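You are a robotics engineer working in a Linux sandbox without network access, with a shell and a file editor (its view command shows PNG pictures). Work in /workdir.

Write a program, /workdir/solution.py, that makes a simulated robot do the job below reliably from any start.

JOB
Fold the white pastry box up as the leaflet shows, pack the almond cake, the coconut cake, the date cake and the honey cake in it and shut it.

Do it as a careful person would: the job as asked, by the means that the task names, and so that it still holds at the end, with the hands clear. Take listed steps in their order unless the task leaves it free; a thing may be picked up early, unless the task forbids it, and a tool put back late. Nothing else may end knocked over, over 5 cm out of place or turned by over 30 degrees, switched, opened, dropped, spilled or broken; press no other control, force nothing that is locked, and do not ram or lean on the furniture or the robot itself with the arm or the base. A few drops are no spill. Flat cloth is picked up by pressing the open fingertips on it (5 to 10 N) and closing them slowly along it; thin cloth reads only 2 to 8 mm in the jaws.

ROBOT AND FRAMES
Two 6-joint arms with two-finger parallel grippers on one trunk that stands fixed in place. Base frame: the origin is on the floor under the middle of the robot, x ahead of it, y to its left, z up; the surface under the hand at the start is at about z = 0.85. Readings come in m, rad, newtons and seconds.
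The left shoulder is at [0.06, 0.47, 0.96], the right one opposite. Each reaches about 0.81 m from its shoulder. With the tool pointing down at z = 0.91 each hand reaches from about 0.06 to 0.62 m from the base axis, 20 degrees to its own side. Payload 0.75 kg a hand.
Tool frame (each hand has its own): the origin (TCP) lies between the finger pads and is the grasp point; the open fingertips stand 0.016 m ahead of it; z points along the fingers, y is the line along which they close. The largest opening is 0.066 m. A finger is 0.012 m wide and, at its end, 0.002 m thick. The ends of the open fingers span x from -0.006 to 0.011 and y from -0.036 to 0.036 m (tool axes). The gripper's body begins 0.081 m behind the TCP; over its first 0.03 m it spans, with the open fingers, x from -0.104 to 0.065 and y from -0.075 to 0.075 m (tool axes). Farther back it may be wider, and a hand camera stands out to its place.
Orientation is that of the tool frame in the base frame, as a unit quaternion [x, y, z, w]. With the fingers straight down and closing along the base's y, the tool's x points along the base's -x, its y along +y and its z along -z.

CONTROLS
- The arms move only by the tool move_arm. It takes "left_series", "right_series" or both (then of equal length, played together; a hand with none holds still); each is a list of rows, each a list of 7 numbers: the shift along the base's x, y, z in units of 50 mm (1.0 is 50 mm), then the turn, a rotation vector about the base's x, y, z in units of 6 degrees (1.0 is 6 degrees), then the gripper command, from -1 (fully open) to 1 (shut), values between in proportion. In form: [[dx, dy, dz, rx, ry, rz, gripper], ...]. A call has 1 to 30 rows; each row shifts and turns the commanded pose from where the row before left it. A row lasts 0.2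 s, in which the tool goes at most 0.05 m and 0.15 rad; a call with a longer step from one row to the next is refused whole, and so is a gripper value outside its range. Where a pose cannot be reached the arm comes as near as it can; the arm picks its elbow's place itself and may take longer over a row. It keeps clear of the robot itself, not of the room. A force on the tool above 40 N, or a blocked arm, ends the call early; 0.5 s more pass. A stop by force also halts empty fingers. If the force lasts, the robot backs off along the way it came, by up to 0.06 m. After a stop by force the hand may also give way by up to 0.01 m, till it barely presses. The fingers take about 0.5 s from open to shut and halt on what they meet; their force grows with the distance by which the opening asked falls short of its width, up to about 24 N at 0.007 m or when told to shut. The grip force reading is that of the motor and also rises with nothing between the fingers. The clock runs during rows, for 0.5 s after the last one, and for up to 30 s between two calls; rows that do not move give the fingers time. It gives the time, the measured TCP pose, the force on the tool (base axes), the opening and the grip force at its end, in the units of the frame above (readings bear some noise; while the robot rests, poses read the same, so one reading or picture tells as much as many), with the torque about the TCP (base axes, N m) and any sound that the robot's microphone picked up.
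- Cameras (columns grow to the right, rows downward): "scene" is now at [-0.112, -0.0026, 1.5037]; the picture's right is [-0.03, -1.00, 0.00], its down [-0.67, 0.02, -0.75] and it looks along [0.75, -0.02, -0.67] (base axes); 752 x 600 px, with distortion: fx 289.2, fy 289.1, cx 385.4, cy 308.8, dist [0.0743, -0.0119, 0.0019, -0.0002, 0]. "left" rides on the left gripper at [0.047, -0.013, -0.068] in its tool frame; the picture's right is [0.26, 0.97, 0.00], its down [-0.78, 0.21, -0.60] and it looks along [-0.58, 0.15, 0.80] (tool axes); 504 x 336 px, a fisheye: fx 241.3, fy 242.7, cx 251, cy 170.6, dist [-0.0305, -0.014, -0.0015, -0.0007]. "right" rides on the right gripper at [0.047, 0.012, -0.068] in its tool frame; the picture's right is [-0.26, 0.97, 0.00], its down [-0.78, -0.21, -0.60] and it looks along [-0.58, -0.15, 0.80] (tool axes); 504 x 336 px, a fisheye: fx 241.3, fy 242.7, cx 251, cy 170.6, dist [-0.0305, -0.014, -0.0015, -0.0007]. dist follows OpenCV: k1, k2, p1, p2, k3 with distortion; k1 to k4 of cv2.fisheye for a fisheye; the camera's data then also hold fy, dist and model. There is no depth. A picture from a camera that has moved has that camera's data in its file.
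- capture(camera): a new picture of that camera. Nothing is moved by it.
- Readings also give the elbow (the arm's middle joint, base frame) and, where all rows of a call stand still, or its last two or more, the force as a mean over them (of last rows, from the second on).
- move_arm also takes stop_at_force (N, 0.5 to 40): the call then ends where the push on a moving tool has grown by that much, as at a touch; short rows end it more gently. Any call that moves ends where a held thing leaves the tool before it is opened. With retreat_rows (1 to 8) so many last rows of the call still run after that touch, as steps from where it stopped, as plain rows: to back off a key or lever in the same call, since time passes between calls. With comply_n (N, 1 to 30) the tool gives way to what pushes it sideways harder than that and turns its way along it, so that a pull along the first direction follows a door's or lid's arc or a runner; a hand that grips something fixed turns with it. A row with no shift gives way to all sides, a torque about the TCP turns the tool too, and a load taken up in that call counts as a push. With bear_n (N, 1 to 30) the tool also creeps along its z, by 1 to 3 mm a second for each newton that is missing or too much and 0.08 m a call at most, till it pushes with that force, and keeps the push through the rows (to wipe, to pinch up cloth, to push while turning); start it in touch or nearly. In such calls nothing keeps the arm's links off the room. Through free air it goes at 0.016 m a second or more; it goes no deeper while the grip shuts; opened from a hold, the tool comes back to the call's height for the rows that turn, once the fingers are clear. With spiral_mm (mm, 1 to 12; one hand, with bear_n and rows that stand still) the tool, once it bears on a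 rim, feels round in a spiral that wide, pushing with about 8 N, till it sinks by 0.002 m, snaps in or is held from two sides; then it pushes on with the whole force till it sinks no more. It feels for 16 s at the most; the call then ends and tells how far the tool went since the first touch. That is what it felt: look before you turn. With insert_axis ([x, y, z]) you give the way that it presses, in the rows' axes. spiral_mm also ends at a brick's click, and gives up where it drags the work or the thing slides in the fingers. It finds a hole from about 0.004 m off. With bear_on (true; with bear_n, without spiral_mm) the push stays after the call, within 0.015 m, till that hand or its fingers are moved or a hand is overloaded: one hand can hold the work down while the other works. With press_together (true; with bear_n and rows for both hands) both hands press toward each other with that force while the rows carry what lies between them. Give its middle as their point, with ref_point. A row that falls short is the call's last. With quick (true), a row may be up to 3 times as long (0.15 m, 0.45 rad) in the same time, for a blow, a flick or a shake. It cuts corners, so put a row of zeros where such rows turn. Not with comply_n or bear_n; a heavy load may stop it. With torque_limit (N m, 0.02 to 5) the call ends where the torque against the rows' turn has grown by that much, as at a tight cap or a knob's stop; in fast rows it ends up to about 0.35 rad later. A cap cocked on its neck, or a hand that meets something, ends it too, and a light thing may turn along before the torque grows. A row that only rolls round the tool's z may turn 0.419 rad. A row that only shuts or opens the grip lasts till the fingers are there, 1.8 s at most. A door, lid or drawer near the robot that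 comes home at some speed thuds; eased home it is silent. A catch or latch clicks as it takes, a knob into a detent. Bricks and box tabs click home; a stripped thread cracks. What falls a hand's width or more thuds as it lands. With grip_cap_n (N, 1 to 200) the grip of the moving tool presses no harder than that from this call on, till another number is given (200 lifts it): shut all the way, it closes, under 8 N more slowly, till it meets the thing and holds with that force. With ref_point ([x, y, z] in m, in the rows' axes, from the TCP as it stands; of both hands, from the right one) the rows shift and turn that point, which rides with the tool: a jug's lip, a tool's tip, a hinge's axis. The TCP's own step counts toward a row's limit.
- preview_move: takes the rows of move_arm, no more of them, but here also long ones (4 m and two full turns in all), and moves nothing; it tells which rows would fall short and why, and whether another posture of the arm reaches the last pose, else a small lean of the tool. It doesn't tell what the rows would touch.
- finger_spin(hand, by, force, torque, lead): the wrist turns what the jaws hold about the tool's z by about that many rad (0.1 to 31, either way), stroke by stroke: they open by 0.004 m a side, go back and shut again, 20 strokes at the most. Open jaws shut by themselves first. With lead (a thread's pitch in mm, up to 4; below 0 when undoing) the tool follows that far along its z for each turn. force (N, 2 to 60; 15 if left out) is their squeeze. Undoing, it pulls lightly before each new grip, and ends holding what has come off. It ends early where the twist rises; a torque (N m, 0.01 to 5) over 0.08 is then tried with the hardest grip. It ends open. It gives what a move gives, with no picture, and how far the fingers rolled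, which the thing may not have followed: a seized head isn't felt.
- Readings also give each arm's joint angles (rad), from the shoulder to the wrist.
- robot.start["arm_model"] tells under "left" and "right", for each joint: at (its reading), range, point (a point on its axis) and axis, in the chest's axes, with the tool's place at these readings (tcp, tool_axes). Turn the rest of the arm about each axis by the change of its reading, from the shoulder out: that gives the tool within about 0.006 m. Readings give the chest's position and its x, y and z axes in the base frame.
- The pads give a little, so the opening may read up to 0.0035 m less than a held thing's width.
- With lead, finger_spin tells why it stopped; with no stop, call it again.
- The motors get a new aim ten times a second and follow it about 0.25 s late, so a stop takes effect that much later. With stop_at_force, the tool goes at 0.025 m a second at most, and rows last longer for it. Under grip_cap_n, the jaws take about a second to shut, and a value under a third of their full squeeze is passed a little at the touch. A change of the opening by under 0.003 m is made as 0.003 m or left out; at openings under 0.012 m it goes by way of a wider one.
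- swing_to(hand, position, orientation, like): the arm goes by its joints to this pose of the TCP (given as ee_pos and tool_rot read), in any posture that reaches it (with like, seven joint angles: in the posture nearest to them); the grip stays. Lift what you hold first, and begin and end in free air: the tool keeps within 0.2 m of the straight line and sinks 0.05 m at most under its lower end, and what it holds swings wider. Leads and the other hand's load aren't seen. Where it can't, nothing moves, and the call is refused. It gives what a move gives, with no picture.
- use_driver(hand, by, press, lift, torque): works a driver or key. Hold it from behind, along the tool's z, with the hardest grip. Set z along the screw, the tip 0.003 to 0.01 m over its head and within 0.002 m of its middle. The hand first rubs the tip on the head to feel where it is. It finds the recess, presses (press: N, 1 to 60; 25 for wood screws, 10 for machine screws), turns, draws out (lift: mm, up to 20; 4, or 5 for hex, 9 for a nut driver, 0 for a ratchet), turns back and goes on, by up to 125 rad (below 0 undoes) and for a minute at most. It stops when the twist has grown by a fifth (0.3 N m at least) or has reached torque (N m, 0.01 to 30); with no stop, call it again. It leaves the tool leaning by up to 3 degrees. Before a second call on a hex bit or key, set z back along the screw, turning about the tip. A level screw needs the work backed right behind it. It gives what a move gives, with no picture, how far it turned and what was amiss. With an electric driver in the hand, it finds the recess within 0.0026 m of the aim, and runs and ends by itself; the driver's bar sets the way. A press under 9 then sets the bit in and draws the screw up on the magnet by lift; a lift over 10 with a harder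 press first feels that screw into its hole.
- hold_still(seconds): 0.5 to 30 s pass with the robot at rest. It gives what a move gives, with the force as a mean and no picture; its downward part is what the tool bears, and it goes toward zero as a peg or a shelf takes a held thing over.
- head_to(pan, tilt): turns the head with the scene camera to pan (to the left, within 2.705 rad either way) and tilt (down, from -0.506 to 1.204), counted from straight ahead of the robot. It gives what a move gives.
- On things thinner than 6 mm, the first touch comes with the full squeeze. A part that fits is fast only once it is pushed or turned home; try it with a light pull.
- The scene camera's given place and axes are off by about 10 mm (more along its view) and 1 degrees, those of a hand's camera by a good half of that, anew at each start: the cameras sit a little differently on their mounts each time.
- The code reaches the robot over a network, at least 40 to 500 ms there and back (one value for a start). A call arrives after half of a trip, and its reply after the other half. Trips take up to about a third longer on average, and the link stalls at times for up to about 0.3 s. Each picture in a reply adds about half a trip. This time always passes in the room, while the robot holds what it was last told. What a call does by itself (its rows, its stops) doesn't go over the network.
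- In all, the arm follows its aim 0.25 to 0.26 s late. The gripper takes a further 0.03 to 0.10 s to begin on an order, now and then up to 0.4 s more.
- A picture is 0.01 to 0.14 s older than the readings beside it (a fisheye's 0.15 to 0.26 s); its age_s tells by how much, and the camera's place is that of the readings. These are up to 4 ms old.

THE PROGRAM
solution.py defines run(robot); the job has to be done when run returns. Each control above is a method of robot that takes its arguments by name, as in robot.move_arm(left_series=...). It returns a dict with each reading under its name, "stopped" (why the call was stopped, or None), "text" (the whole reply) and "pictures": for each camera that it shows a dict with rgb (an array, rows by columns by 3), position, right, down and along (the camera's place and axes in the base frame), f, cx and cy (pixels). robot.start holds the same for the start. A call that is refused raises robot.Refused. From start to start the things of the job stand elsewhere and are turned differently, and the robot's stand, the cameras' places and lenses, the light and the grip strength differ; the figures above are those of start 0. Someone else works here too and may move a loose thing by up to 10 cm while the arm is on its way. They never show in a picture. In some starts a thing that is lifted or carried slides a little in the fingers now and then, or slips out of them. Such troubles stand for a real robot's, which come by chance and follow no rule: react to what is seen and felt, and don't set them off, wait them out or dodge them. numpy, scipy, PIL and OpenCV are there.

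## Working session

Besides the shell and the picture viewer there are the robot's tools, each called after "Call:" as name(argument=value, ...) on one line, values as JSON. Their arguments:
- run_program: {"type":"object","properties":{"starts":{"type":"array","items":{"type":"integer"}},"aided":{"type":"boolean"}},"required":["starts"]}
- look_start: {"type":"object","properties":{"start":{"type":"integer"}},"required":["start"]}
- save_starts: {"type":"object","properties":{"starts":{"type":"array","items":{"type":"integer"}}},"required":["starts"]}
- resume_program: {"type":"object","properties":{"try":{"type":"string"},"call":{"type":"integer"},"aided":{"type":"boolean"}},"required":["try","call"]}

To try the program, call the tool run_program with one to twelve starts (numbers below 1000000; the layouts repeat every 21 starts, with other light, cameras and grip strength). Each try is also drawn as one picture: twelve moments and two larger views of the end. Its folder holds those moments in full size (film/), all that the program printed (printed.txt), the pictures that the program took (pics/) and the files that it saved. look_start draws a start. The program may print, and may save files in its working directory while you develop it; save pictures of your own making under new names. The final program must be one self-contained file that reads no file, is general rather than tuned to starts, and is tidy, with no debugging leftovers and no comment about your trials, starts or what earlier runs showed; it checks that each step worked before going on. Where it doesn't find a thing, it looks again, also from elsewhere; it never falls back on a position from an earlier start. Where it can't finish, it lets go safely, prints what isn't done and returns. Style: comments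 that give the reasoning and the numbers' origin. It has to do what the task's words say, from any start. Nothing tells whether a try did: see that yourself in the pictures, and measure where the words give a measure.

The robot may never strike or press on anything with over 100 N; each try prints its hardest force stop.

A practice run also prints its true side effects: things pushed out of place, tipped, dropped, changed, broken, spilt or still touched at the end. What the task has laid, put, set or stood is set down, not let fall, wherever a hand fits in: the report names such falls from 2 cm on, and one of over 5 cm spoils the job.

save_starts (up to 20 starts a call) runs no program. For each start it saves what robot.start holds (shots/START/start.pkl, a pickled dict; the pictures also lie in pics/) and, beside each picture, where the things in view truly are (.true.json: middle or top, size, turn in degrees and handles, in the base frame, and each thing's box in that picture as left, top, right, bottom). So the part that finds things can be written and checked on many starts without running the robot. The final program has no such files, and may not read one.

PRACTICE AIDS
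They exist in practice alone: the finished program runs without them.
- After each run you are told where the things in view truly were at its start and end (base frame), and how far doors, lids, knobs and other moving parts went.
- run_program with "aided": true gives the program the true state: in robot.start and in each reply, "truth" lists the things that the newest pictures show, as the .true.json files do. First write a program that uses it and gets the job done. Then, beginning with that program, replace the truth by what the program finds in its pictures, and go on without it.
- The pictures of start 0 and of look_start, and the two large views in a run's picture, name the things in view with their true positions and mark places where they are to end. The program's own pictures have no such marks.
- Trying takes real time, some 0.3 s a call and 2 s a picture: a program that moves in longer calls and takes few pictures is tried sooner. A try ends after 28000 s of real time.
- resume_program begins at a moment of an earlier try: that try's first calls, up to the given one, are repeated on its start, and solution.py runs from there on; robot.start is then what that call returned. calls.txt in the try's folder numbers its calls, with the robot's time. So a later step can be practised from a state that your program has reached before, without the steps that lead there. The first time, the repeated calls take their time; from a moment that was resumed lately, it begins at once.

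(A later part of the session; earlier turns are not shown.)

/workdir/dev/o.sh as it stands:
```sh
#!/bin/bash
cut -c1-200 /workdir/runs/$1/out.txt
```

Call:
run_program(starts=[21,23,24,25,30,32,33,37], aided=true)

```text
start 21: the program ran to its end; ended at 325 s after 179 calls; force stops 1, the hardest at 40 N; side effects: none; picture: runs/044_start21/film.png
truly, at the start (base frame, m): white pastry box middle [0.41, 0.189, 0.851], turned -94.0 degrees; almond cake middle [0.371, -0.217, 0.864], turned -14.0 degrees; white pastry box inside top [0.412, 0.189, 0.853], turned -94.0 degrees; coconut cake middle [0.443, -0.173, 0.864], turned -104.0 degrees; date cake middle [0.327, -0.145, 0.863], turned -104.0 degrees; honey cake middle [0.399, -0.101, 0.863], turned -14.0 degrees; cake salver middle [0.385, -0.159, 0.853], turned -59.0 degrees; white pastry box right front ear middle [0.301, 0.088, 0.851], turned to -0.0 degrees (shut 90.0, open 0.0); white pastry box wall top middle [0.285, 0.198, 0.851], turned to -0.0 degrees (shut 90.0, open 0.0); white pastry box inner wall middle [0.26, 0.2, 0.851], turned to -0.0 degrees (shut 90.0, open 0.0); white pastry box front wall middle [0.311, 0.196, 0.851], turned to -0.0 degrees (shut 90.0, open 0.0); white pastry box right side middle [0.402, 0.08, 0.851], turned to 0.0 degrees (shut 90.0, open 0.0); white pastry box left front ear middle [0.316, 0.305, 0.851], turned to -0.0 degrees (shut 90.0, open 0.0); white pastry box right back ear middle [0.5, 0.073, 0.851], turned to 0.0 degrees (shut 90.0, open 0.0); white pastry box left side middle [0.418, 0.298, 0.851], turned to 0.0 degrees (shut 90.0, open 0.0); white pastry box back wall middle [0.509, 0.182, 0.851], turned to -0.0 degrees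 (shut 90.0, open 0.0)
truly, at the end (base frame, m): white pastry box middle [0.423, 0.096, 0.852], turned -92.0 degrees; almond cake middle [0.371, -0.217, 0.864], turned -14.0 degrees; white pastry box inside top [0.424, 0.096, 0.853], turned -92.0 degrees; coconut cake middle [0.443, -0.173, 0.864], turned -104.0 degrees; date cake middle [0.327, -0.145, 0.863], turned -104.0 degrees; honey cake middle [0.399, -0.101, 0.863], turned -14.0 degrees; white pastry box wall top middle [0.349, 0.099, 0.896], turned to 93.5 degrees (shut 90.0, open 0.0); white pastry box right side middle [0.419, 0.01, 0.874], turned to 89.8 degrees (shut 90.0, open 0.0); white pastry box left side middle [0.426, 0.182, 0.874], turned to 91.3 degrees (shut 90.0, open 0.0); white pastry box front wall middle [0.346, 0.099, 0.874], turned to 89.4 degrees (shut 90.0, open 0.0); white pastry box inner wall middle [0.353, 0.099, 0.874], turned to 85.6 degrees (shut 90.0, open 0.0); white pastry box right back ear middle [0.493, 0.032, 0.874], turned to 91.3 degrees (shut 90.0, open 0.0); white pastry box left back ear middle [0.498, 0.154, 0.873], turned to 90.3 degrees (shut 90.0, open 0.0); cake salver middle [0.385, -0.159, 0.853], turned -59.0 degrees; white pastry box back wall middle [0.522, 0.092, 0.852], turned to -0.1 degrees (shut 90.0, open 0.0); white pastry box right lid wing middle [0.615, -0.01, 0.852], turned to 0.3 degrees (shut 90.0, open 0.0)
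truly, parts that move: white pastry box right front ear turns from 90 (shut) to 0 (open) degrees: -0 at the start, -77.4 to 172 on the way, 89.6 at the end; white pastry box wall top turns from 90 (shut) to 0 (open) degrees: -0 at the start, -1 to 95.1 on the way, 93.5 at the end; white pastry box inner wall turns from 90 (shut) to 0 (open) degrees: -0 at the start, -0.7 to 131.7 on the way, 85.6 at the end; white pastry box front wall turns from 90 (shut) to 0 (open) degrees: -0 at the start, -0 to 90.6 on the way, 89.4 at the end; white pastry box right side turns from 90 (shut) to 0 (open) degrees: 0 at the start, 0 to 160.5 on the way, 89.8 at the end; white pastry box left front ear turns from 90 (shut) to 0 (open) degrees: -0 at the start, -78.5 to 172 on the way, 89.6 at the end; white pastry box right back ear turns from 90 (shut) to 0 (open) degrees: 0 at the start, -77.4 to 172 on the way, 91.3 at the end; white pastry box left side turns from 90 (shut) to 0 (open) degrees: 0 at the start, 0 to 160.8 on the way, 91.3 at the end
TROUBLE the front wall's tabs do not click into their slots

start 23: the program ran to its end; ended at 224 s after 108 calls; force stops 0; side effects: none; picture: runs/044_start23/film.png
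truly, at the start (base frame, m): white pastry box middle [0.351, 0.103, 0.851], turned -96.0 degrees; almond cake middle [0.447, -0.295, 0.864], turned 31.0 degrees; white pastry box inside top [0.353, 0.103, 0.853], turned -96.0 degrees; coconut cake middle [0.467, -0.214, 0.864], turned -59.0 degrees; date cake middle [0.365, -0.275, 0.863], turned -59.0 degrees; honey cake middle [0.386, -0.193, 0.863], turned 31.0 degrees; cake salver middle [0.416, -0.244, 0.853], turned -14.0 degrees; white pastry box front wall middle [0.253, 0.114, 0.851], turned to -0.0 degrees (shut 90.0, open 0.0); white pastry box wall top middle [0.227, 0.117, 0.851], turned to -0.0 degrees (shut 90.0, open 0.0); white pastry box right front ear middle [0.238, 0.006, 0.851], turned to -0.0 degrees (shut 90.0, open 0.0); white pastry box inner wall middle [0.202, 0.12, 0.851], turned to -0.0 degrees (shut 90.0, open 0.0); white pastry box right side middle [0.34, -0.005, 0.851], turned to 0.0 degrees (shut 90.0, open 0.0); white pastry box left front ear middle [0.262, 0.223, 0.851], turned to -0.0 degrees (shut 90.0, open 0.0); white pastry box left side middle [0.363, 0.212, 0.851], turned to 0.0 degrees (shut 90.0, open 0.0); white pastry box back wall middle [0.45, 0.093, 0.851], turned to -0.0 degrees (shut 90.0, open 0.0); white pastry box right back ear middle [0.438, -0.016, 0.851], turned to 0.0 degrees (shut 90.0, open 0.0)
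truly, at the end (base frame, m): white pastry box middle [0.426, 0.034, 0.852], turned -91.0 degrees; almond cake middle [0.42, -0.316, 0.864], turned 30.0 degrees; white pastry box inside top [0.428, 0.034, 0.853], turned -91.0 degrees; coconut cake middle [0.441, -0.235, 0.864], turned -60.0 degrees; date cake middle [0.339, -0.294, 0.863], turned -60.0 degrees; honey cake middle [0.36, -0.213, 0.863], turned 30.0 degrees; white pastry box right side middle [0.425, -0.053, 0.874], turned to 90.4 degrees (shut 90.0, open 0.0); white pastry box wall top middle [0.353, 0.035, 0.897], turned to 81.3 degrees (shut 90.0, open 0.0); white pastry box left side middle [0.428, 0.12, 0.874], turned to 90.6 degrees (shut 90.0, open 0.0); white pastry box inner wall middle [0.357, 0.035, 0.875], turned to 97.7 degrees (shut 90.0, open 0.0); white pastry box front wall middle [0.349, 0.035, 0.874], turned to 89.4 degrees (shut 90.0, open 0.0); white pastry box right back ear middle [0.498, -0.029, 0.874], turned to 91.0 degrees (shut 90.0, open 0.0); white pastry box left back ear middle [0.5, 0.093, 0.874], turned to 91.0 degrees (shut 90.0, open 0.0); white pastry box back wall middle [0.525, 0.032, 0.852], turned to -0.1 degrees (shut 90.0, open 0.0); cake salver middle [0.39, -0.265, 0.853], turned -15.0 degrees; white pastry box right lid wing middle [0.621, -0.069, 0.852], turned to 0.1 degrees (shut 90.0, open 0.0)
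truly, parts that move: white pastry box front wall turns from 90 (shut) to 0 (open) degrees: -0 at the start, -0 to 90.6 on the way, 89.4 at the end; white pastry box wall top turns from 90 (shut) to 0 (open) degrees: -0 at the start, -0 to 81.3 on the way, 81.3 at the end; white pastry box right front ear turns from 90 (shut) to 0 (open) degrees: -0 at the start, -76.5 to 172 on the way, 89.6 at the end; white pastry box inner wall turns from 90 (shut) to 0 (open) degrees: -0 at the start, -0.5 to 131.6 on the way, 97.7 at the end; white pastry box right side turns from 90 (shut) to 0 (open) degrees: 0 at the start, 0 to 160.3 on the way, 90.4 at the end; white pastry box left front ear turns from 90 (shut) to 0 (open) degrees: -0 at the start, -77.6 to 172 on the way, 89.6 at the end; white pastry box left side turns from 90 (shut) to 0 (open) degrees: 0 at the start, 0 to 160.6 on the way, 90.6 at the end; white pastry box back wall turns from 90 (shut) to 0 (open) degrees: -0 at the start, -1 to 0.3 on the way, -0.1 at the end

start 24: the program ran to its end; ended at 358 s after 190 calls; force stops 1, the hardest at 40 N; side effects: cake salver was pushed out of place; cake box front is still touched; cake box inner is still touched; picture: runs/044_start24/film.png
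truly, at the start (base frame, m): white pastry box middle [0.436, 0.238, 0.851], turned -91.0 degrees; almond cake middle [0.415, -0.065, 0.864], turned -109.0 degrees; white pastry box inside top [0.438, 0.238, 0.853], turned -91.0 degrees; coconut cake middle [0.453, -0.141, 0.864], turned 161.0 degrees; date cake middle [0.491, -0.028, 0.863], turned 161.0 degrees; honey cake middle [0.528, -0.104, 0.863], turned -109.0 degrees; white pastry box front wall middle [0.337, 0.239, 0.851], turned to -0.0 degrees (shut 90.0, open 0.0); white pastry box wall top middle [0.311, 0.239, 0.851], turned to -0.0 degrees (shut 90.0, open 0.0); white pastry box right front ear middle [0.333, 0.13, 0.851], turned to -0.0 degrees (shut 90.0, open 0.0); white pastry box inner wall middle [0.286, 0.239, 0.851], turned to -0.0 degrees (shut 90.0, open 0.0); white pastry box right side middle [0.435, 0.129, 0.851], turned to 0.0 degrees (shut 90.0, open 0.0); white pastry box left front ear middle [0.335, 0.348, 0.851], turned to -0.0 degrees (shut 90.0, open 0.0); white pastry box left side middle [0.437, 0.347, 0.851], turned to 0.0 degrees (shut 90.0, open 0.0); white pastry box back wall middle [0.535, 0.237, 0.851], turned to -0.0 degrees (shut 90.0, open 0.0); white pastry box right back ear middle [0.534, 0.128, 0.851], turned to 0.0 degrees (shut 90.0, open 0.0); white pastry box left back ear middle [0.536, 0.346, 0.851], turned to 0.0 degrees (shut 90.0, open 0.0)
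truly, at the end (base frame, m): white pastry box middle [0.494, 0.091, 0.852], turned -101.0 degrees; almond cake middle [0.348, -0.149, 0.864], turned -107.0 degrees; white pastry box inside top [0.496, 0.091, 0.853], turned -101.0 degrees; coconut cake middle [0.388, -0.223, 0.864], turned 163.0 degrees; date cake middle [0.422, -0.109, 0.863], turned 163.0 degrees; honey cake middle [0.462, -0.183, 0.863], turned -107.0 degrees; white pastry box right front ear middle [0.412, 0.048, 0.875], turned to 89.7 degrees (shut 90.0, open 0.0); white pastry box inner wall middle [0.426, 0.104, 0.875], turned to 92.9 degrees (shut 90.0, open 0.0); white pastry box front wall middle [0.419, 0.105, 0.875], turned to 90.2 degrees (shut 90.0, open 0.0); white pastry box wall top middle [0.423, 0.105, 0.897], turned to 87.8 degrees (shut 90.0, open 0.0); white pastry box left side middle [0.51, 0.176, 0.874], turned to 91.6 degrees (shut 90.0, open 0.0); white pastry box right side middle [0.478, 0.006, 0.874], turned to 89.6 degrees (shut 90.0, open 0.0); white pastry box left back ear middle [0.577, 0.137, 0.873], turned to 90.5 degrees (shut 90.0, open 0.0); white pastry box right back ear middle [0.555, 0.018, 0.874], turned to 90.2 degrees (shut 90.0, open 0.0); white pastry box back wall middle [0.592, 0.073, 0.852], turned to 0.2 degrees (shut 90.0, open 0.0); cake salver middle [0.405, -0.166, 0.853], turned -152.0 degrees
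truly, parts that move: white pastry box front wall turns from 90 (shut) to 0 (open) degrees: -0 at the start, -0 to 90.6 on the way, 90.2 at the end; white pastry box wall top turns from 90 (shut) to 0 (open) degrees: -0 at the start, -0 to 93.5 on the way, 87.8 at the end; white pastry box right front ear turns from 90 (shut) to 0 (open) degrees: -0 at the start, -73.5 to 172 on the way, 89.7 at the end; white pastry box inner wall turns from 90 (shut) to 0 (open) degrees: -0 at the start, -0.5 to 125.9 on the way, 92.9 at the end; white pastry box right side turns from 90 (shut) to 0 (open) degrees: 0 at the start, 0 to 159.4 on the way, 89.6 at the end; white pastry box left front ear turns from 90 (shut) to 0 (open) degrees: -0 at the start, -78.9 to 172 on the way, 89.7 at the end; white pastry box left side turns from 90 (shut) to 0 (open) degrees: 0 at the start, 0 to 161 on the way, 91.6 at the end; white pastry box back wall turns from 90 (shut) to 0 (open) degrees: -0 at the start, -0.8 to 0.4 on the way, 0.2 at the end
TROUBLE the box is not to be seen where it should be

start 25: the program ran to its end; ended at 320 s after 150 calls; force stops 0; side effects: orange half was pushed out of place; cake salver was pushed out of place; picture: runs/044_start25/film.png
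truly, at the start (base frame, m): white pastry box middle [0.396, 0.298, 0.851], turned -87.0 degrees; almond cake middle [0.548, 0.016, 0.864], turned 140.0 degrees; white pastry box inside top [0.398, 0.299, 0.853], turned -87.0 degrees; coconut cake middle [0.464, 0.008, 0.864], turned 50.0 degrees; date cake middle [0.555, -0.068, 0.863], turned 50.0 degrees; honey cake middle [0.472, -0.075, 0.863], turned 140.0 degrees; white pastry box front wall middle [0.297, 0.293, 0.851], turned to -0.0 degrees (shut 90.0, open 0.0); white pastry box wall top middle [0.271, 0.292, 0.851], turned to -0.0 degrees (shut 90.0, open 0.0); white pastry box inner wall middle [0.246, 0.29, 0.851], turned to 0.0 degrees (shut 90.0, open 0.0); white pastry box right front ear middle [0.3, 0.184, 0.851], turned to -0.0 degrees (shut 90.0, open 0.0); white pastry box left front ear middle [0.289, 0.402, 0.851], turned to -0.0 degrees (shut 90.0, open 0.0); white pastry box right side middle [0.402, 0.189, 0.851], turned to 0.0 degrees (shut 90.0, open 0.0); white pastry box left side middle [0.39, 0.407, 0.851], turned to 0.0 degrees (shut 90.0, open 0.0); cake salver middle [0.51, -0.03, 0.853], turned 95.0 degrees; white pastry box back wall middle [0.495, 0.304, 0.851], turned to -0.0 degrees (shut 90.0, open 0.0); white pastry box right back ear middle [0.5, 0.195, 0.851], turned to 0.0 degrees (shut 90.0, open 0.0)
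truly, at the end (base frame, m): white pastry box middle [0.443, 0.09, 0.852], turned -96.0 degrees; almond cake middle [0.562, -0.16, 0.864], turned 158.0 degrees; white pastry box inside top [0.444, 0.09, 0.853], turned -96.0 degrees; coconut cake middle [0.485, -0.193, 0.864], turned 68.0 degrees; date cake middle [0.595, -0.237, 0.863], turned 68.0 degrees; honey cake middle [0.518, -0.27, 0.863], turned 158.0 degrees; white pastry box right side middle [0.434, 0.004, 0.874], turned to 90.2 degrees (shut 90.0, open 0.0); white pastry box wall top middle [0.37, 0.097, 0.897], turned to 80.7 degrees (shut 90.0, open 0.0); white pastry box left side middle [0.451, 0.176, 0.874], turned to 90.6 degrees (shut 90.0, open 0.0); white pastry box inner wall middle [0.373, 0.097, 0.875], turned to 98.2 degrees (shut 90.0, open 0.0); white pastry box front wall middle [0.366, 0.098, 0.874], turned to 89.4 degrees (shut 90.0, open 0.0); white pastry box right back ear middle [0.509, 0.022, 0.874], turned to 91.2 degrees (shut 90.0, open 0.0); white pastry box left back ear middle [0.521, 0.144, 0.874], turned to 91.4 degrees (shut 90.0, open 0.0); white pastry box back wall middle [0.542, 0.08, 0.852], turned to -0.1 degrees (shut 90.0, open 0.0); white pastry box right lid wing middle [0.628, -0.028, 0.852], turned to 0.1 degrees (shut 90.0, open 0.0); white pastry box left lid wing middle [0.648, 0.169, 0.852], turned to 0.1 degrees (shut 90.0, open 0.0)
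truly, parts that move: white pastry box front wall turns from 90 (shut) to 0 (open) degrees: -0 at the start, -0 to 90.6 on the way, 89.4 at the end; white pastry box wall top turns from 90 (shut) to 0 (open) degrees: -0 at the start, -0.8 to 81.9 on the way, 80.7 at the end; white pastry box inner wall turns from 90 (shut) to 0 (open) degrees: 0 at the start, -1.1 to 134.8 on the way, 98.2 at the end; white pastry box right front ear turns from 90 (shut) to 0 (open) degrees: -0 at the start, -78 to 172 on the way, 89.6 at the end; white pastry box left front ear turns from 90 (shut) to 0 (open) degrees: -0 at the start, -78.7 to 172 on the way, 89.6 at the end; white pastry box right side turns from 90 (shut) to 0 (open) degrees: 0 at the start, 0 to 160.7 on the way, 90.2 at the end; white pastry box left side turns from 90 (shut) to 0 (open) degrees: 0 at the start, 0 to 160.9 on the way, 90.6 at the end; white pastry box back wall turns from 90 (shut) to 0 (open) degrees: -0 at the start, -0.8 to 0.3 on the way, -0.1 at the end

start 30: the program ran to its end; ended at 352 s after 175 calls; force stops 0; side effects: none; picture: runs/044_start30/film.png
truly, at the start (base frame, m): white pastry box middle [0.368, 0.147, 0.851], turned 35.0 degrees; almond cake middle [0.365, -0.104, 0.864], turned -172.0 degrees; white pastry box inside top [0.368, 0.149, 0.853], turned 35.0 degrees; coconut cake middle [0.315, -0.172, 0.864], turned 98.0 degrees; date cake middle [0.433, -0.154, 0.863], turned 98.0 degrees; honey cake middle [0.383, -0.222, 0.863], turned -172.0 degrees; white pastry box left side middle [0.279, 0.085, 0.851], turned to 0.0 degrees (shut 90.0, open 0.0); white pastry box left back ear middle [0.223, 0.165, 0.851], turned to 0.0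 degrees (shut 90.0, open 0.0); white pastry box left front ear middle [0.338, 0.001, 0.851], turned to -0.0 degrees (shut 90.0, open 0.0); cake salver middle [0.374, -0.163, 0.853], turned 143.0 degrees; white pastry box front wall middle [0.426, 0.066, 0.851], turned to -0.0 degrees (shut 90.0, open 0.0); white pastry box back wall middle [0.311, 0.229, 0.851], turned to -0.0 degrees (shut 90.0, open 0.0); white pastry box wall top middle [0.44, 0.045, 0.851], turned to 0.0 degrees (shut 90.0, open 0.0); white pastry box inner wall middle [0.455, 0.024, 0.851], turned to 0.0 degrees (shut 90.0, open 0.0); white pastry box left lid wing middle [0.175, 0.251, 0.851], turned to 0.0 degrees (shut 90.0, open 0.0); white pastry box right side middle [0.458, 0.21, 0.851], turned to 0.0 degrees (shut 90.0, open 0.0)
truly, at the end (base frame, m): white pastry box middle [0.452, 0.099, 0.852], turned -101.0 degrees; almond cake middle [0.364, -0.105, 0.864], turned -171.0 degrees; white pastry box inside top [0.453, 0.099, 0.853], turned -101.0 degrees; coconut cake middle [0.315, -0.173, 0.864], turned 99.0 degrees; date cake middle [0.432, -0.155, 0.863], turned 99.0 degrees; honey cake middle [0.382, -0.223, 0.863], turned -171.0 degrees; white pastry box right side middle [0.435, 0.014, 0.874], turned to 88.8 degrees (shut 90.0, open 0.0); white pastry box wall top middle [0.38, 0.114, 0.897], turned to 79.3 degrees (shut 90.0, open 0.0); white pastry box left side middle [0.469, 0.185, 0.874], turned to 88.8 degrees (shut 90.0, open 0.0); white pastry box inner wall middle [0.383, 0.113, 0.876], turned to 99.6 degrees (shut 90.0, open 0.0); white pastry box front wall middle [0.376, 0.114, 0.874], turned to 89.5 degrees (shut 90.0, open 0.0); white pastry box right back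 ear middle [0.512, 0.025, 0.874], turned to 90.2 degrees (shut 90.0, open 0.0); white pastry box left back ear middle [0.536, 0.146, 0.874], turned to 90.1 degrees (shut 90.0, open 0.0); white pastry box back wall middle [0.549, 0.08, 0.852], turned to -0.1 degrees (shut 90.0, open 0.0); cake salver middle [0.373, -0.164, 0.853], turned 144.0 degrees; white pastry box right lid wing middle [0.625, -0.036, 0.852], turned to 0.2 degrees (shut 90.0, open 0.0)
truly, parts that move: white pastry box left side turns from 90 (shut) to 0 (open) degrees: 0 at the start, 0 to 160.3 on the way, 88.8 at the end; white pastry box left back ear turns from 90 (shut) to 0 (open) degrees: 0 at the start, -76.6 to 172 on the way, 90.1 at the end; white pastry box left front ear turns from 90 (shut) to 0 (open) degrees: -0 at the start, -76.7 to 172 on the way, 89.6 at the end; white pastry box front wall turns from 90 (shut) to 0 (open) degrees: -0 at the start, -0 to 90.6 on the way, 89.5 at the end; white pastry box back wall turns from 90 (shut) to 0 (open) degrees: -0 at the start, -0.9 to 0.3 on the way, -0.1 at the end; white pastry box wall top turns from 90 (shut) to 0 (open) degrees: 0 at the start, -0.6 to 80.2 on the way, 79.3 at the end; white pastry box inner wall turns from 90 (shut) to 0 (open) degrees: 0 at the start, -0.7 to 132.4 on the way, 99.6 at the end; white pastry box left lid wing turns from 90 (shut) to 0 (open) degrees: 0 at the start, 0 to 0.5 on the way, 0.5 at the end

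start 32: the program ran to its end; ended at 11 s after 12 calls; force stops 0; side effects: none; picture: runs/044_start32/film.png
truly, at the start (base frame, m): white pastry box middle [0.357, 0.258, 0.851], turned -94.0 degrees; almond cake middle [0.414, -0.108, 0.864], turned 33.0 degrees; white pastry box inside top [0.359, 0.258, 0.853], turned -94.0 degrees; coconut cake middle [0.431, -0.026, 0.864], turned -57.0 degrees; date cake middle [0.332, -0.091, 0.863], turned -57.0 degrees; honey cake middle [0.349, -0.009, 0.863], turned 33.0 degrees; white pastry box right side middle [0.349, 0.15, 0.851], turned to 0.0 degrees (shut 90.0, open 0.0); white pastry box front wall middle [0.258, 0.266, 0.851], turned to -0.0 degrees (shut 90.0, open 0.0); cake salver middle [0.381, -0.058, 0.853], turned -12.0 degrees; white pastry box back wall middle [0.456, 0.251, 0.851], turned to -0.0 degrees (shut 90.0, open 0.0); white pastry box wall top middle [0.232, 0.268, 0.851], turned to -0.0 degrees (shut 90.0, open 0.0); white pastry box right front ear middle [0.247, 0.157, 0.851], turned to -0.0 degrees (shut 90.0, open 0.0); white pastry box left side middle [0.365, 0.367, 0.851], turned to 0.0 degrees (shut 90.0, open 0.0); white pastry box right back ear middle [0.447, 0.142, 0.851], turned to 0.0 degrees (shut 90.0, open 0.0); white pastry box inner wall middle [0.207, 0.27, 0.851], turned to -0.0 degrees (shut 90.0, open 0.0); white pastry box left front ear middle [0.264, 0.375, 0.851], turned to -0.0 degrees (shut 90.0, open 0.0)
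truly, at the end (base frame, m): white pastry box middle [0.357, 0.258, 0.851], turned -94.0 degrees; almond cake middle [0.414, -0.108, 0.864], turned 33.0 degrees; white pastry box inside top [0.359, 0.258, 0.853], turned -94.0 degrees; coconut cake middle [0.431, -0.026, 0.864], turned -57.0 degrees; date cake middle [0.332, -0.091, 0.863], turned -57.0 degrees; honey cake middle [0.349, -0.009, 0.863], turned 33.0 degrees; cake salver middle [0.381, -0.058, 0.853], turned -12.0 degrees; white pastry box front wall middle [0.258, 0.266, 0.851], turned to -0.0 degrees (shut 90.0, open 0.0); white pastry box wall top middle [0.232, 0.268, 0.851], turned to -0.0 degrees (shut 90.0, open 0.0); white pastry box left side middle [0.365, 0.367, 0.851], turned to 0.0 degrees (shut 90.0, open 0.0); white pastry box left front ear middle [0.264, 0.375, 0.851], turned to -0.0 degrees (shut 90.0, open 0.0); white pastry box inner wall middle [0.207, 0.27, 0.851], turned to -0.0 degrees (shut 90.0, open 0.0); white pastry box right side middle [0.349, 0.15, 0.851], turned to 0.0 degrees (shut 90.0, open 0.0); white pastry box back wall middle [0.456, 0.251, 0.851], turned to -0.0 degrees (shut 90.0, open 0.0); white pastry box right front ear middle [0.247, 0.157, 0.851], turned to -0.0 degrees (shut 90.0, open 0.0); white pastry box left back ear middle [0.464, 0.36, 0.851], turned to 0.0 degrees (shut 90.0, open 0.0)
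truly, parts that move: white pastry box right side turns from 90 (shut) to 0 (open) degrees: 0 at the start, 0 to 0 on the way, 0 at the end; white pastry box front wall turns from 90 (shut) to 0 (open) degrees: -0 at the start, -0 to -0 on the way, -0 at the end; white pastry box back wall turns from 90 (shut) to 0 (open) degrees: -0 at the start, -0 to -0 on the way, -0 at the end; white pastry box wall top turns from 90 (shut) to 0 (open) degrees: -0 at the start, -0 to -0 on the way, -0 at the end; white pastry box right front ear turns from 90 (shut) to 0 (open) degrees: -0 at the start, -0 to -0 on the way, -0 at the end; white pastry box left side turns from 90 (shut) to 0 (open) degrees: 0 at the start, 0 to 0 on the way, 0 at the end; white pastry box right back ear turns from 90 (shut) to 0 (open) degrees: 0 at the start, 0 to 0 on the way, 0 at the end; white pastry box inner wall turns from 90 (shut) to 0 (open) degrees: -0 at the start, -0 to -0 on the way, -0 at the end
TROUBLE the salver is not to be seen

start 33: the program ran to its end; ended at 254 s after 133 calls; force stops 0; side effects: none; picture: runs/044_start33/film.png
truly, at the start (base frame, m): white pastry box middle [0.387, 0.11, 0.851], turned -121.0 degrees; almond cake middle [0.361, -0.277, 0.864], turned -12.0 degrees; white pastry box inside top [0.388, 0.109, 0.853], turned -121.0 degrees; coconut cake middle [0.431, -0.231, 0.864], turned -102.0 degrees; date cake middle [0.315, -0.207, 0.863], turned -102.0 degrees; honey cake middle [0.385, -0.161, 0.863], turned -12.0 degrees; white pastry box right side middle [0.33, 0.016, 0.851], turned to 0.0 degrees (shut 90.0, open 0.0); white pastry box right front ear middle [0.243, 0.069, 0.851], turned to -0.0 degrees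 (shut 90.0, open 0.0); white pastry box right back ear middle [0.415, -0.035, 0.851], turned to 0.0 degrees (shut 90.0, open 0.0); white pastry box front wall middle [0.302, 0.161, 0.851], turned to -0.0 degrees (shut 90.0, open 0.0); white pastry box wall top middle [0.28, 0.175, 0.851], turned to 0.0 degrees (shut 90.0, open 0.0); white pastry box inner wall middle [0.258, 0.188, 0.851], turned to 0.0 degrees (shut 90.0, open 0.0); white pastry box back wall middle [0.472, 0.058, 0.851], turned to -0.0 degrees (shut 90.0, open 0.0); white pastry box right lid wing middle [0.503, -0.077, 0.851], turned to 0.0 degrees (shut 90.0, open 0.0); cake salver middle [0.373, -0.219, 0.853], turned -57.0 degrees; white pastry box left side middle [0.443, 0.203, 0.851], turned to 0.0 degrees (shut 90.0, open 0.0)
truly, at the end (base frame, m): white pastry box middle [0.425, 0.048, 0.852], turned -96.0 degrees; almond cake middle [0.361, -0.277, 0.864], turned -12.0 degrees; white pastry box inside top [0.426, 0.048, 0.853], turned -96.0 degrees; coconut cake middle [0.431, -0.231, 0.864], turned -102.0 degrees; date cake middle [0.315, -0.207, 0.863], turned -102.0 degrees; honey cake middle [0.385, -0.161, 0.863], turned -12.0 degrees; white pastry box wall top middle [0.352, 0.055, 0.897], turned to 81.5 degrees (shut 90.0, open 0.0); white pastry box left side middle [0.433, 0.134, 0.874], turned to 89.2 degrees (shut 90.0, open 0.0); white pastry box right side middle [0.416, -0.039, 0.874], turned to 88.9 degrees (shut 90.0, open 0.0); white pastry box inner wall middle [0.355, 0.055, 0.875], turned to 97.5 degrees (shut 90.0, open 0.0); white pastry box front wall middle [0.348, 0.055, 0.874], turned to 89.4 degrees (shut 90.0, open 0.0); white pastry box right back ear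 middle [0.492, -0.021, 0.874], turned to 89.7 degrees (shut 90.0, open 0.0); white pastry box left back ear middle [0.504, 0.102, 0.874], turned to 90.1 degrees (shut 90.0, open 0.0); white pastry box back wall middle [0.524, 0.038, 0.852], turned to -0.1 degrees (shut 90.0, open 0.0); cake salver middle [0.373, -0.219, 0.853], turned -57.0 degrees; white pastry box right lid wing middle [0.61, -0.07, 0.852], turned to 0.1 degrees (shut 90.0, open 0.0)
truly, parts that move: white pastry box right side turns from 90 (shut) to 0 (open) degrees: 0 at the start, 0 to 160.2 on the way, 88.9 at the end; white pastry box right front ear turns from 90 (shut) to 0 (open) degrees: -0 at the start, -76.4 to 172 on the way, 89.6 at the end; white pastry box right back ear turns from 90 (shut) to 0 (open) degrees: 0 at the start, -76.4 to 172 on the way, 89.7 at the end; white pastry box front wall turns from 90 (shut) to 0 (open) degrees: -0 at the start, -0 to 90.6 on the way, 89.4 at the end; white pastry box wall top turns from 90 (shut) to 0 (open) degrees: 0 at the start, -0.5 to 82.5 on the way, 81.5 at the end; white pastry box inner wall turns from 90 (shut) to 0 (open) degrees: 0 at the start, -0.6 to 128.5 on the way, 97.5 at the end; white pastry box back wall turns from 90 (shut) to 0 (open) degrees: -0 at the start, -0.9 to 4 on the way, -0.1 at the end; white pastry box right lid wing turns from 90 (shut) to 0 (open) degrees: 0 at the start, 0 to 0.1 on the way, 0.1 at the end

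start 37: the program ran to its end; ended at 392 s after 222 calls; force stops 0; side effects: cake salver was pushed out of place; picture: runs/044_start37/film.png
truly, at the start (base frame, m): white pastry box middle [0.442, 0.144, 0.851], turned -61.0 degrees; almond cake middle [0.453, -0.058, 0.864], turned -156.0 degrees; white pastry box inside top [0.443, 0.145, 0.853], turned -61.0 degrees; coconut cake middle [0.423, -0.137, 0.864], turned 114.0 degrees; date cake middle [0.532, -0.088, 0.863], turned 114.0 degrees; honey cake middle [0.502, -0.166, 0.863], turned -156.0 degrees; white pastry box inner wall middle [0.31, 0.07, 0.851], turned to 0.0 degrees (shut 90.0, open 0.0); white pastry box wall top middle [0.333, 0.083, 0.851], turned to 0.0 degrees (shut 90.0, open 0.0); white pastry box right front ear middle [0.406, -0.001, 0.851], turned to -0.0 degrees (shut 90.0, open 0.0); white pastry box front wall middle [0.355, 0.095, 0.851], turned to -0.0 degrees (shut 90.0, open 0.0); cake salver middle [0.478, -0.112, 0.853], turned 159.0 degrees; white pastry box left front ear middle [0.3, 0.189, 0.851], turned to -0.0 degrees (shut 90.0, open 0.0); white pastry box left side middle [0.389, 0.239, 0.851], turned to 0.0 degrees (shut 90.0, open 0.0); white pastry box right side middle [0.495, 0.049, 0.851], turned to 0.0 degrees (shut 90.0, open 0.0); white pastry box back wall middle [0.529, 0.192, 0.851], turned to 0.0 degrees (shut 90.0, open 0.0); white pastry box left back ear middle [0.475, 0.287, 0.851], turned to 0.0 degrees (shut 90.0, open 0.0)
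truly, at the end (base frame, m): white pastry box middle [0.443, 0.1, 0.852], turned -96.0 degrees; almond cake middle [0.345, -0.12, 0.864], turned -156.0 degrees; white pastry box inside top [0.445, 0.1, 0.853], turned -96.0 degrees; coconut cake middle [0.316, -0.198, 0.864], turned 114.0 degrees; date cake middle [0.424, -0.15, 0.863], turned 114.0 degrees; honey cake middle [0.394, -0.228, 0.863], turned -156.0 degrees; white pastry box wall top middle [0.37, 0.108, 0.896], turned to 95.1 degrees (shut 90.0, open 0.0); white pastry box right side middle [0.434, 0.014, 0.874], turned to 89.8 degrees (shut 90.0, open 0.0); white pastry box left side middle [0.452, 0.186, 0.874], turned to 90.1 degrees (shut 90.0, open 0.0); white pastry box front wall middle [0.367, 0.108, 0.874], turned to 89.4 degrees (shut 90.0, open 0.0); white pastry box inner wall middle [0.373, 0.108, 0.874], turned to 85.4 degrees (shut 90.0, open 0.0); white pastry box right back ear middle [0.51, 0.032, 0.874], turned to 89.0 degrees (shut 90.0, open 0.0); white pastry box left back ear middle [0.522, 0.154, 0.874], turned to 90.3 degrees (shut 90.0, open 0.0); white pastry box back wall middle [0.542, 0.09, 0.852], turned to -0.0 degrees (shut 90.0, open 0.0); cake salver middle [0.37, -0.174, 0.853], turned 159.0 degrees; white pastry box right lid wing middle [0.628, -0.018, 0.852], turned to 0.2 degrees (shut 90.0, open 0.0)
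truly, parts that move: white pastry box inner wall turns from 90 (shut) to 0 (open) degrees: 0 at the start, -0.9 to 127.4 on the way, 85.4 at the end; white pastry box wall top turns from 90 (shut) to 0 (open) degrees: 0 at the start, -0.8 to 95.3 on the way, 95.1 at the end; white pastry box right front ear turns from 90 (shut) to 0 (open) degrees: -0 at the start, -73.6 to 172 on the way, 89.6 at the end; white pastry box front wall turns from 90 (shut) to 0 (open) degrees: -0 at the start, -0 to 90.6 on the way, 89.4 at the end; white pastry box left front ear turns from 90 (shut) to 0 (open) degrees: -0 at the start, -78.9 to 172 on the way, 89.6 at the end; white pastry box left side turns from 90 (shut) to 0 (open) degrees: 0 at the start, 0 to 161.1 on the way, 90.1 at the end; white pastry box right side turns from 90 (shut) to 0 (open) degrees: 0 at the start, 0 to 159.4 on the way, 89.8 at the end; white pastry box back wall turns from 90 (shut) to 0 (open) degrees: 0 at the start, -1.1 to 0.3 on the way, -0 at the end
TROUBLE the front wall's tabs do not click into their slots
```

```bash
cd /workdir; for s in 21 23 24 25 30 33 37; do echo "=== $s"; dev/o.sh 044_start$s | grep -E "^==" | tr '\n' ';' | sed 's/== //g; s/ call//g'; echo; dev/o.sh 044_start$s | grep -E "click|STOP|!!" | cut -c1-190 | head -8; done
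```

```text
=== 21
make_room 5;drag_blank 5;raise_side_left 9;raise_side_right 26;fold_ears_right 50;fold_ears_left 62;crease_front 74;roll_front 99;roll_front 118;roll_front 136;
[17 31s] raise_side:1210 L -47,0,27 off -7,0,12 F -4,-2,5 op 28.5 | lbe=-28 lfe=-28 ls=146  STOP in row 9 (left hand): the force on the tool passed its limit at 40 
[121 242s] roll_front:1340 R 31,-71,19 off -4,-1,1 F -10,6,3 op 15.5 | fr=90 in=111 rfe=90 rs=89 to=60  STOP in row 9 (right hand): the held thing left the tool; the commanded 
[128 253s] catch_tabs:1361 R 30,-74,28 off -1,-2,6 F 9,-7,-9 op 9.5 | box=427,96,-92/t4 ba=1 in=101 to=80 click, click 
  (160) see left 0.51 0.2s err -1,-1,-1 to 57/93!! in 116/86!!
  (169) see left 0.48 0.2s err -1,-1,-1 to 61/93!! in 113/86!!
  (178) see left 0.49 0.2s err -1,-1,-1 to 60/94!! in 114/86!!
TROUBLE the front wall's tabs do not click into their slots
=== 23
make_room 5;drag_blank 10;raise_side_left 14;raise_side_right 31;fold_ears_right 42;fold_ears_left 54;crease_front 66;roll_front 91;tray 107;
[103 217s] catch_tabs:1364 R 56,-69,59 off 1,2,-3 F -6,6,-1 op 35.0 | box=426,34,-91/t1 ba=-1 fr=89 in=98 to=81 click, click 
=== 24
make_room 5;drag_blank 10;raise_side_left 17;raise_side_right 34;fold_ears_right 52;fold_ears_left 64;crease_front 76;roll_front 119;roll_front 137;roll_front 183;
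[25 47s] raise_side:1210 L -46,-2,28 off -5,-2,12 F -18,-11,33 op 27.6 | lbe=-32 lfe=-32 ls=147  STOP in row 10 (left hand): the force on the tool passed its limit at 40
[129 262s] catch_tabs:1361 R 37,-72,16 off 0,0,-2 F -14,7,1 op 9.2 | in=100 rs=89 to=80 click, click 
  (143) see left 0.44 0.1s err -1,-4,-2 to 50/78!! in 122/102
  (152) see left 0.56 0.3s err 0,-4,-1 to 55/83!! in 133/96!!
  (161) see left 0.59 0.2s err 1,-6,-2 to 58/91!! in 130/88!!
  (170) see left 0.57 0.2s err 1,-5,-1 to 59/92!! in 131/87!!
  (179) see left 0.57 0.3s err 1,-5,-2 to 59/92!! in 130/87!!
  (190) see scene 0.69 0.1s err 0,-2,-1 to 52/88!! in 122/93!!
=== 25
make_room 5;drag_blank 15;raise_side_left 25;raise_side_right 37;fold_ears_right 54;fold_ears_left 66;crease_front 78;roll_front 115;roll_front 134;tray 149;
[144 311s] catch_tabs:1361 R 34,-72,13 off 0,0,-2 F -10,6,3 op 9.1 | ba=-1 in=101 to=80 click, click 
  (148) see left 0.62 0.2s err 1,8,1 to 46/81!! in 59/98!!
=== 30
make_room 5;drag_blank 5;raise_side_left 30;raise_side_right 42;fold_ears_right 74;fold_ears_left 86;crease_front 98;roll_front 141;roll_front 160;tray 174;
[169 344s] catch_tabs:1361 R 33,-74,16 off 0,-2,-1 F -7,1,1 op 10.0 | box=452,99,-101 in=101 ls=89 to=80 click, click 
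=== 33
make_room 5;drag_blank 5;raise_side_left 12;raise_side_right 24;fold_ears_right 35;fold_ears_left 47;crease_front 59;roll_front 96;roll_front 115;tray 132;
[118 232s] roll_front:1340 R 35,-70,16 off 0,-1,-2 F -2,2,3 op 14.9 | box=430,45,-95 fr=90 in=116 to=55  STOP in row 8 (right hand): the held thing left the tool; the commanded 
[128 248s] catch_tabs:1364 R 50,-71,78 off -4,3,11 F -7,5,0 op 34.5 | box=425,48,-96 ba=-1 in=98 to=82 click, click 
  (131) see left 0.60 0.3s err 6,3,1 to 42/82!! in 68/98!! lbe 87/90
=== 37
make_room 5;drag_blank 10;raise_side_left 17;raise_side_right 29;fold_ears_right 47;fold_ears_left 59;crease_front 71;roll_front 114;roll_front 133;roll_front 179;
[126 252s] catch_tabs:1364 R 58,-77,51 off 2,0,-4 F -7,2,-1 op 34.8 | box=444,102,-97/t1 ba=-1 in=96 to=85 click, click 
  (139) see left 0.43 0.1s err 5,6,0 to 53/81!! in 122/99
  (148) see left 0.60 0.2s err 4,7,1 to 47/85!! in 52/94!! rfe 93/90
  (157) see left 0.64 0.2s err 3,5,0 to 42/94!! in 67/86 rfe 93/90
  (166) see left 0.65 0.2s err 5,3,0 fr 83/89 to 47/94!! in 67/86 rs 93/90 rfe 93/90
  (175) see left 0.64 0.2s err 4,4,0 fr 86/89 to 44/95!! in 65/85 rs 93/90 rfe 93/90
  (185) see left 0.45 0.1s err 2,5,-1 to 59/90!! in 130/90!! rs 93/90 rfe 93/90
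  (194) see left 0.64 0.2s err 3,6,0 to 44/89!! in 64/90!! rs 93/90 rfe 93/90
```

```bash
cd /workdir; dev/o.sh 044_start21 | awk '/== roll_front/{n++} n==1' | cut -c1-175 | head -42; dev/o.sh 044_start32
```

```text
== roll_front call 99
[100 202s] roll_front:1333 R 34,-59,65 off -1,0,2 F 6,-4,0 op 68.3 L -24,33,2 off 0,-2,-2 F 1,0,23 op 0.0 | fr=88  
[101 204s] roll_front:1338 R 35,-58,29 off 0,1,-2 F 6,-3,3 op 44.7 | fr=91 in=104 rbe=91 to=7  
[102 207s] roll_front:1340 R 35,-68,21 off 0,2,3 F 3,-7,3 op 18.6 | in=132 to=30  
[103 209s] roll_front:1344 R 35,-68,20 off 0,2,5 F -8,5,3 op 16.6 | in=131 rs=90 to=32  
[104 211s] catch_tabs:1354 L -57,-69,65 off 1,0,0 F 3,5,-1 op 0.0 | to=33  
  (105) see left 0.64 0.1s err -1,-1,-1 to 54/33 in 124/131
[106 214s] catch_tabs:1357 L -57,-69,51 off 1,0,1 F 2,1,23 op 0.0 | in=128 to=41  
[107 216s] catch_tabs:1361 R 36,-71,20 off 0,-1,0 F -1,0,-1 op 12.3 L -57,-69,51 off 1,0,1 F 3,1,25 op 0.0 | box=426,100,-92/t1 ba=-1 in=126 to=46  
[108 217s] catch_tabs:1361 R 36,-74,20 off 0,-4,0 F 8,-6,0 op 10.9 | box=425,100,-92/t1 in=122 to=55  
[109 218s] catch_tabs:1361 R 36,-73,18 off 0,-4,-2 F -9,4,2 op 8.8 | in=120 to=60  
[110 220s] catch_tabs:1361 R 36,-74,19 off 0,-5,-1 F 9,-8,0 op 9.8 | box=425,100,-92 ba=0 fr=90 in=111 to=69  
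[111 221s] catch_tabs:1364 R 57,-69,59 off 1,1,-6 F -10,5,0 op 34.5 | ba=-1 fr=88 in=70 rfe=89 rs=89 to=82  
[112 223s] catch_tabs:1365 L -58,-70,88 off 0,-1,-2 F -1,0,-4 op 0.0 | box=426,100,-92 ba=0 fr=52 in=69 to=42  
[113 227s] view_front:1381 L -81,-76,84 off -1,-1,-1 F 2,4,-1 op 0.0 R 79,-74,81 off -1,1,-4 F -7,5,0 op 0.0 |   
  (114) see left 0.77 0.2s err -1,-1,-1
  (115) see right 0.70 0.1s err -1,-1,-1 to 25/42 in 84/69
[116 232s] fold_front:1394 L -59,23,91 off 1,3,1 F -3,-6,-1 op 0.0 R 79,-171,84 off -1,-1,4 F 7,-2,-1 op 68.3 |   
  (117) see right 0.67 0.1s err 1,-1,-1 to 27/42 in 82/69
[118 234s] hold:1062 L -26,34,2 off -2,-1,-2 F 0,0,18 op 0.0 |   
  (0) see scene 0.86 0.2s box 363,270,-94
[1 4s] survey:992 L -8,-42,109 off -1,-1,-1 F 3,4,0 op 68.2 R 275,-50,116 off 0,1,-4 F -7,3,0 op 68.2 | box=357,258,-94 alm=414,-108,864 cak=381,-58,853 coc=431,-26,864 dat=332,-91,863 hon=349,-9,863 
  (2) see left 0.81 0.2s err 7,5,0
  (3) see right 0.80 0.2s err 7,7,0
[4 7s] see_salver:1013 R 318,7,76 off 0,-1,1 F 0,0,2 op 0.0 |   
[7 9s] see_salver:1013 R 319,7,74 off 1,-1,-1 F 2,-2,1 op 0.0 |   
[10 10s] see_salver:1013 R 319,8,74 off 1,0,-1 F -1,0,1 op 0.0 |   
TROUBLE the salver is not to be seen
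```

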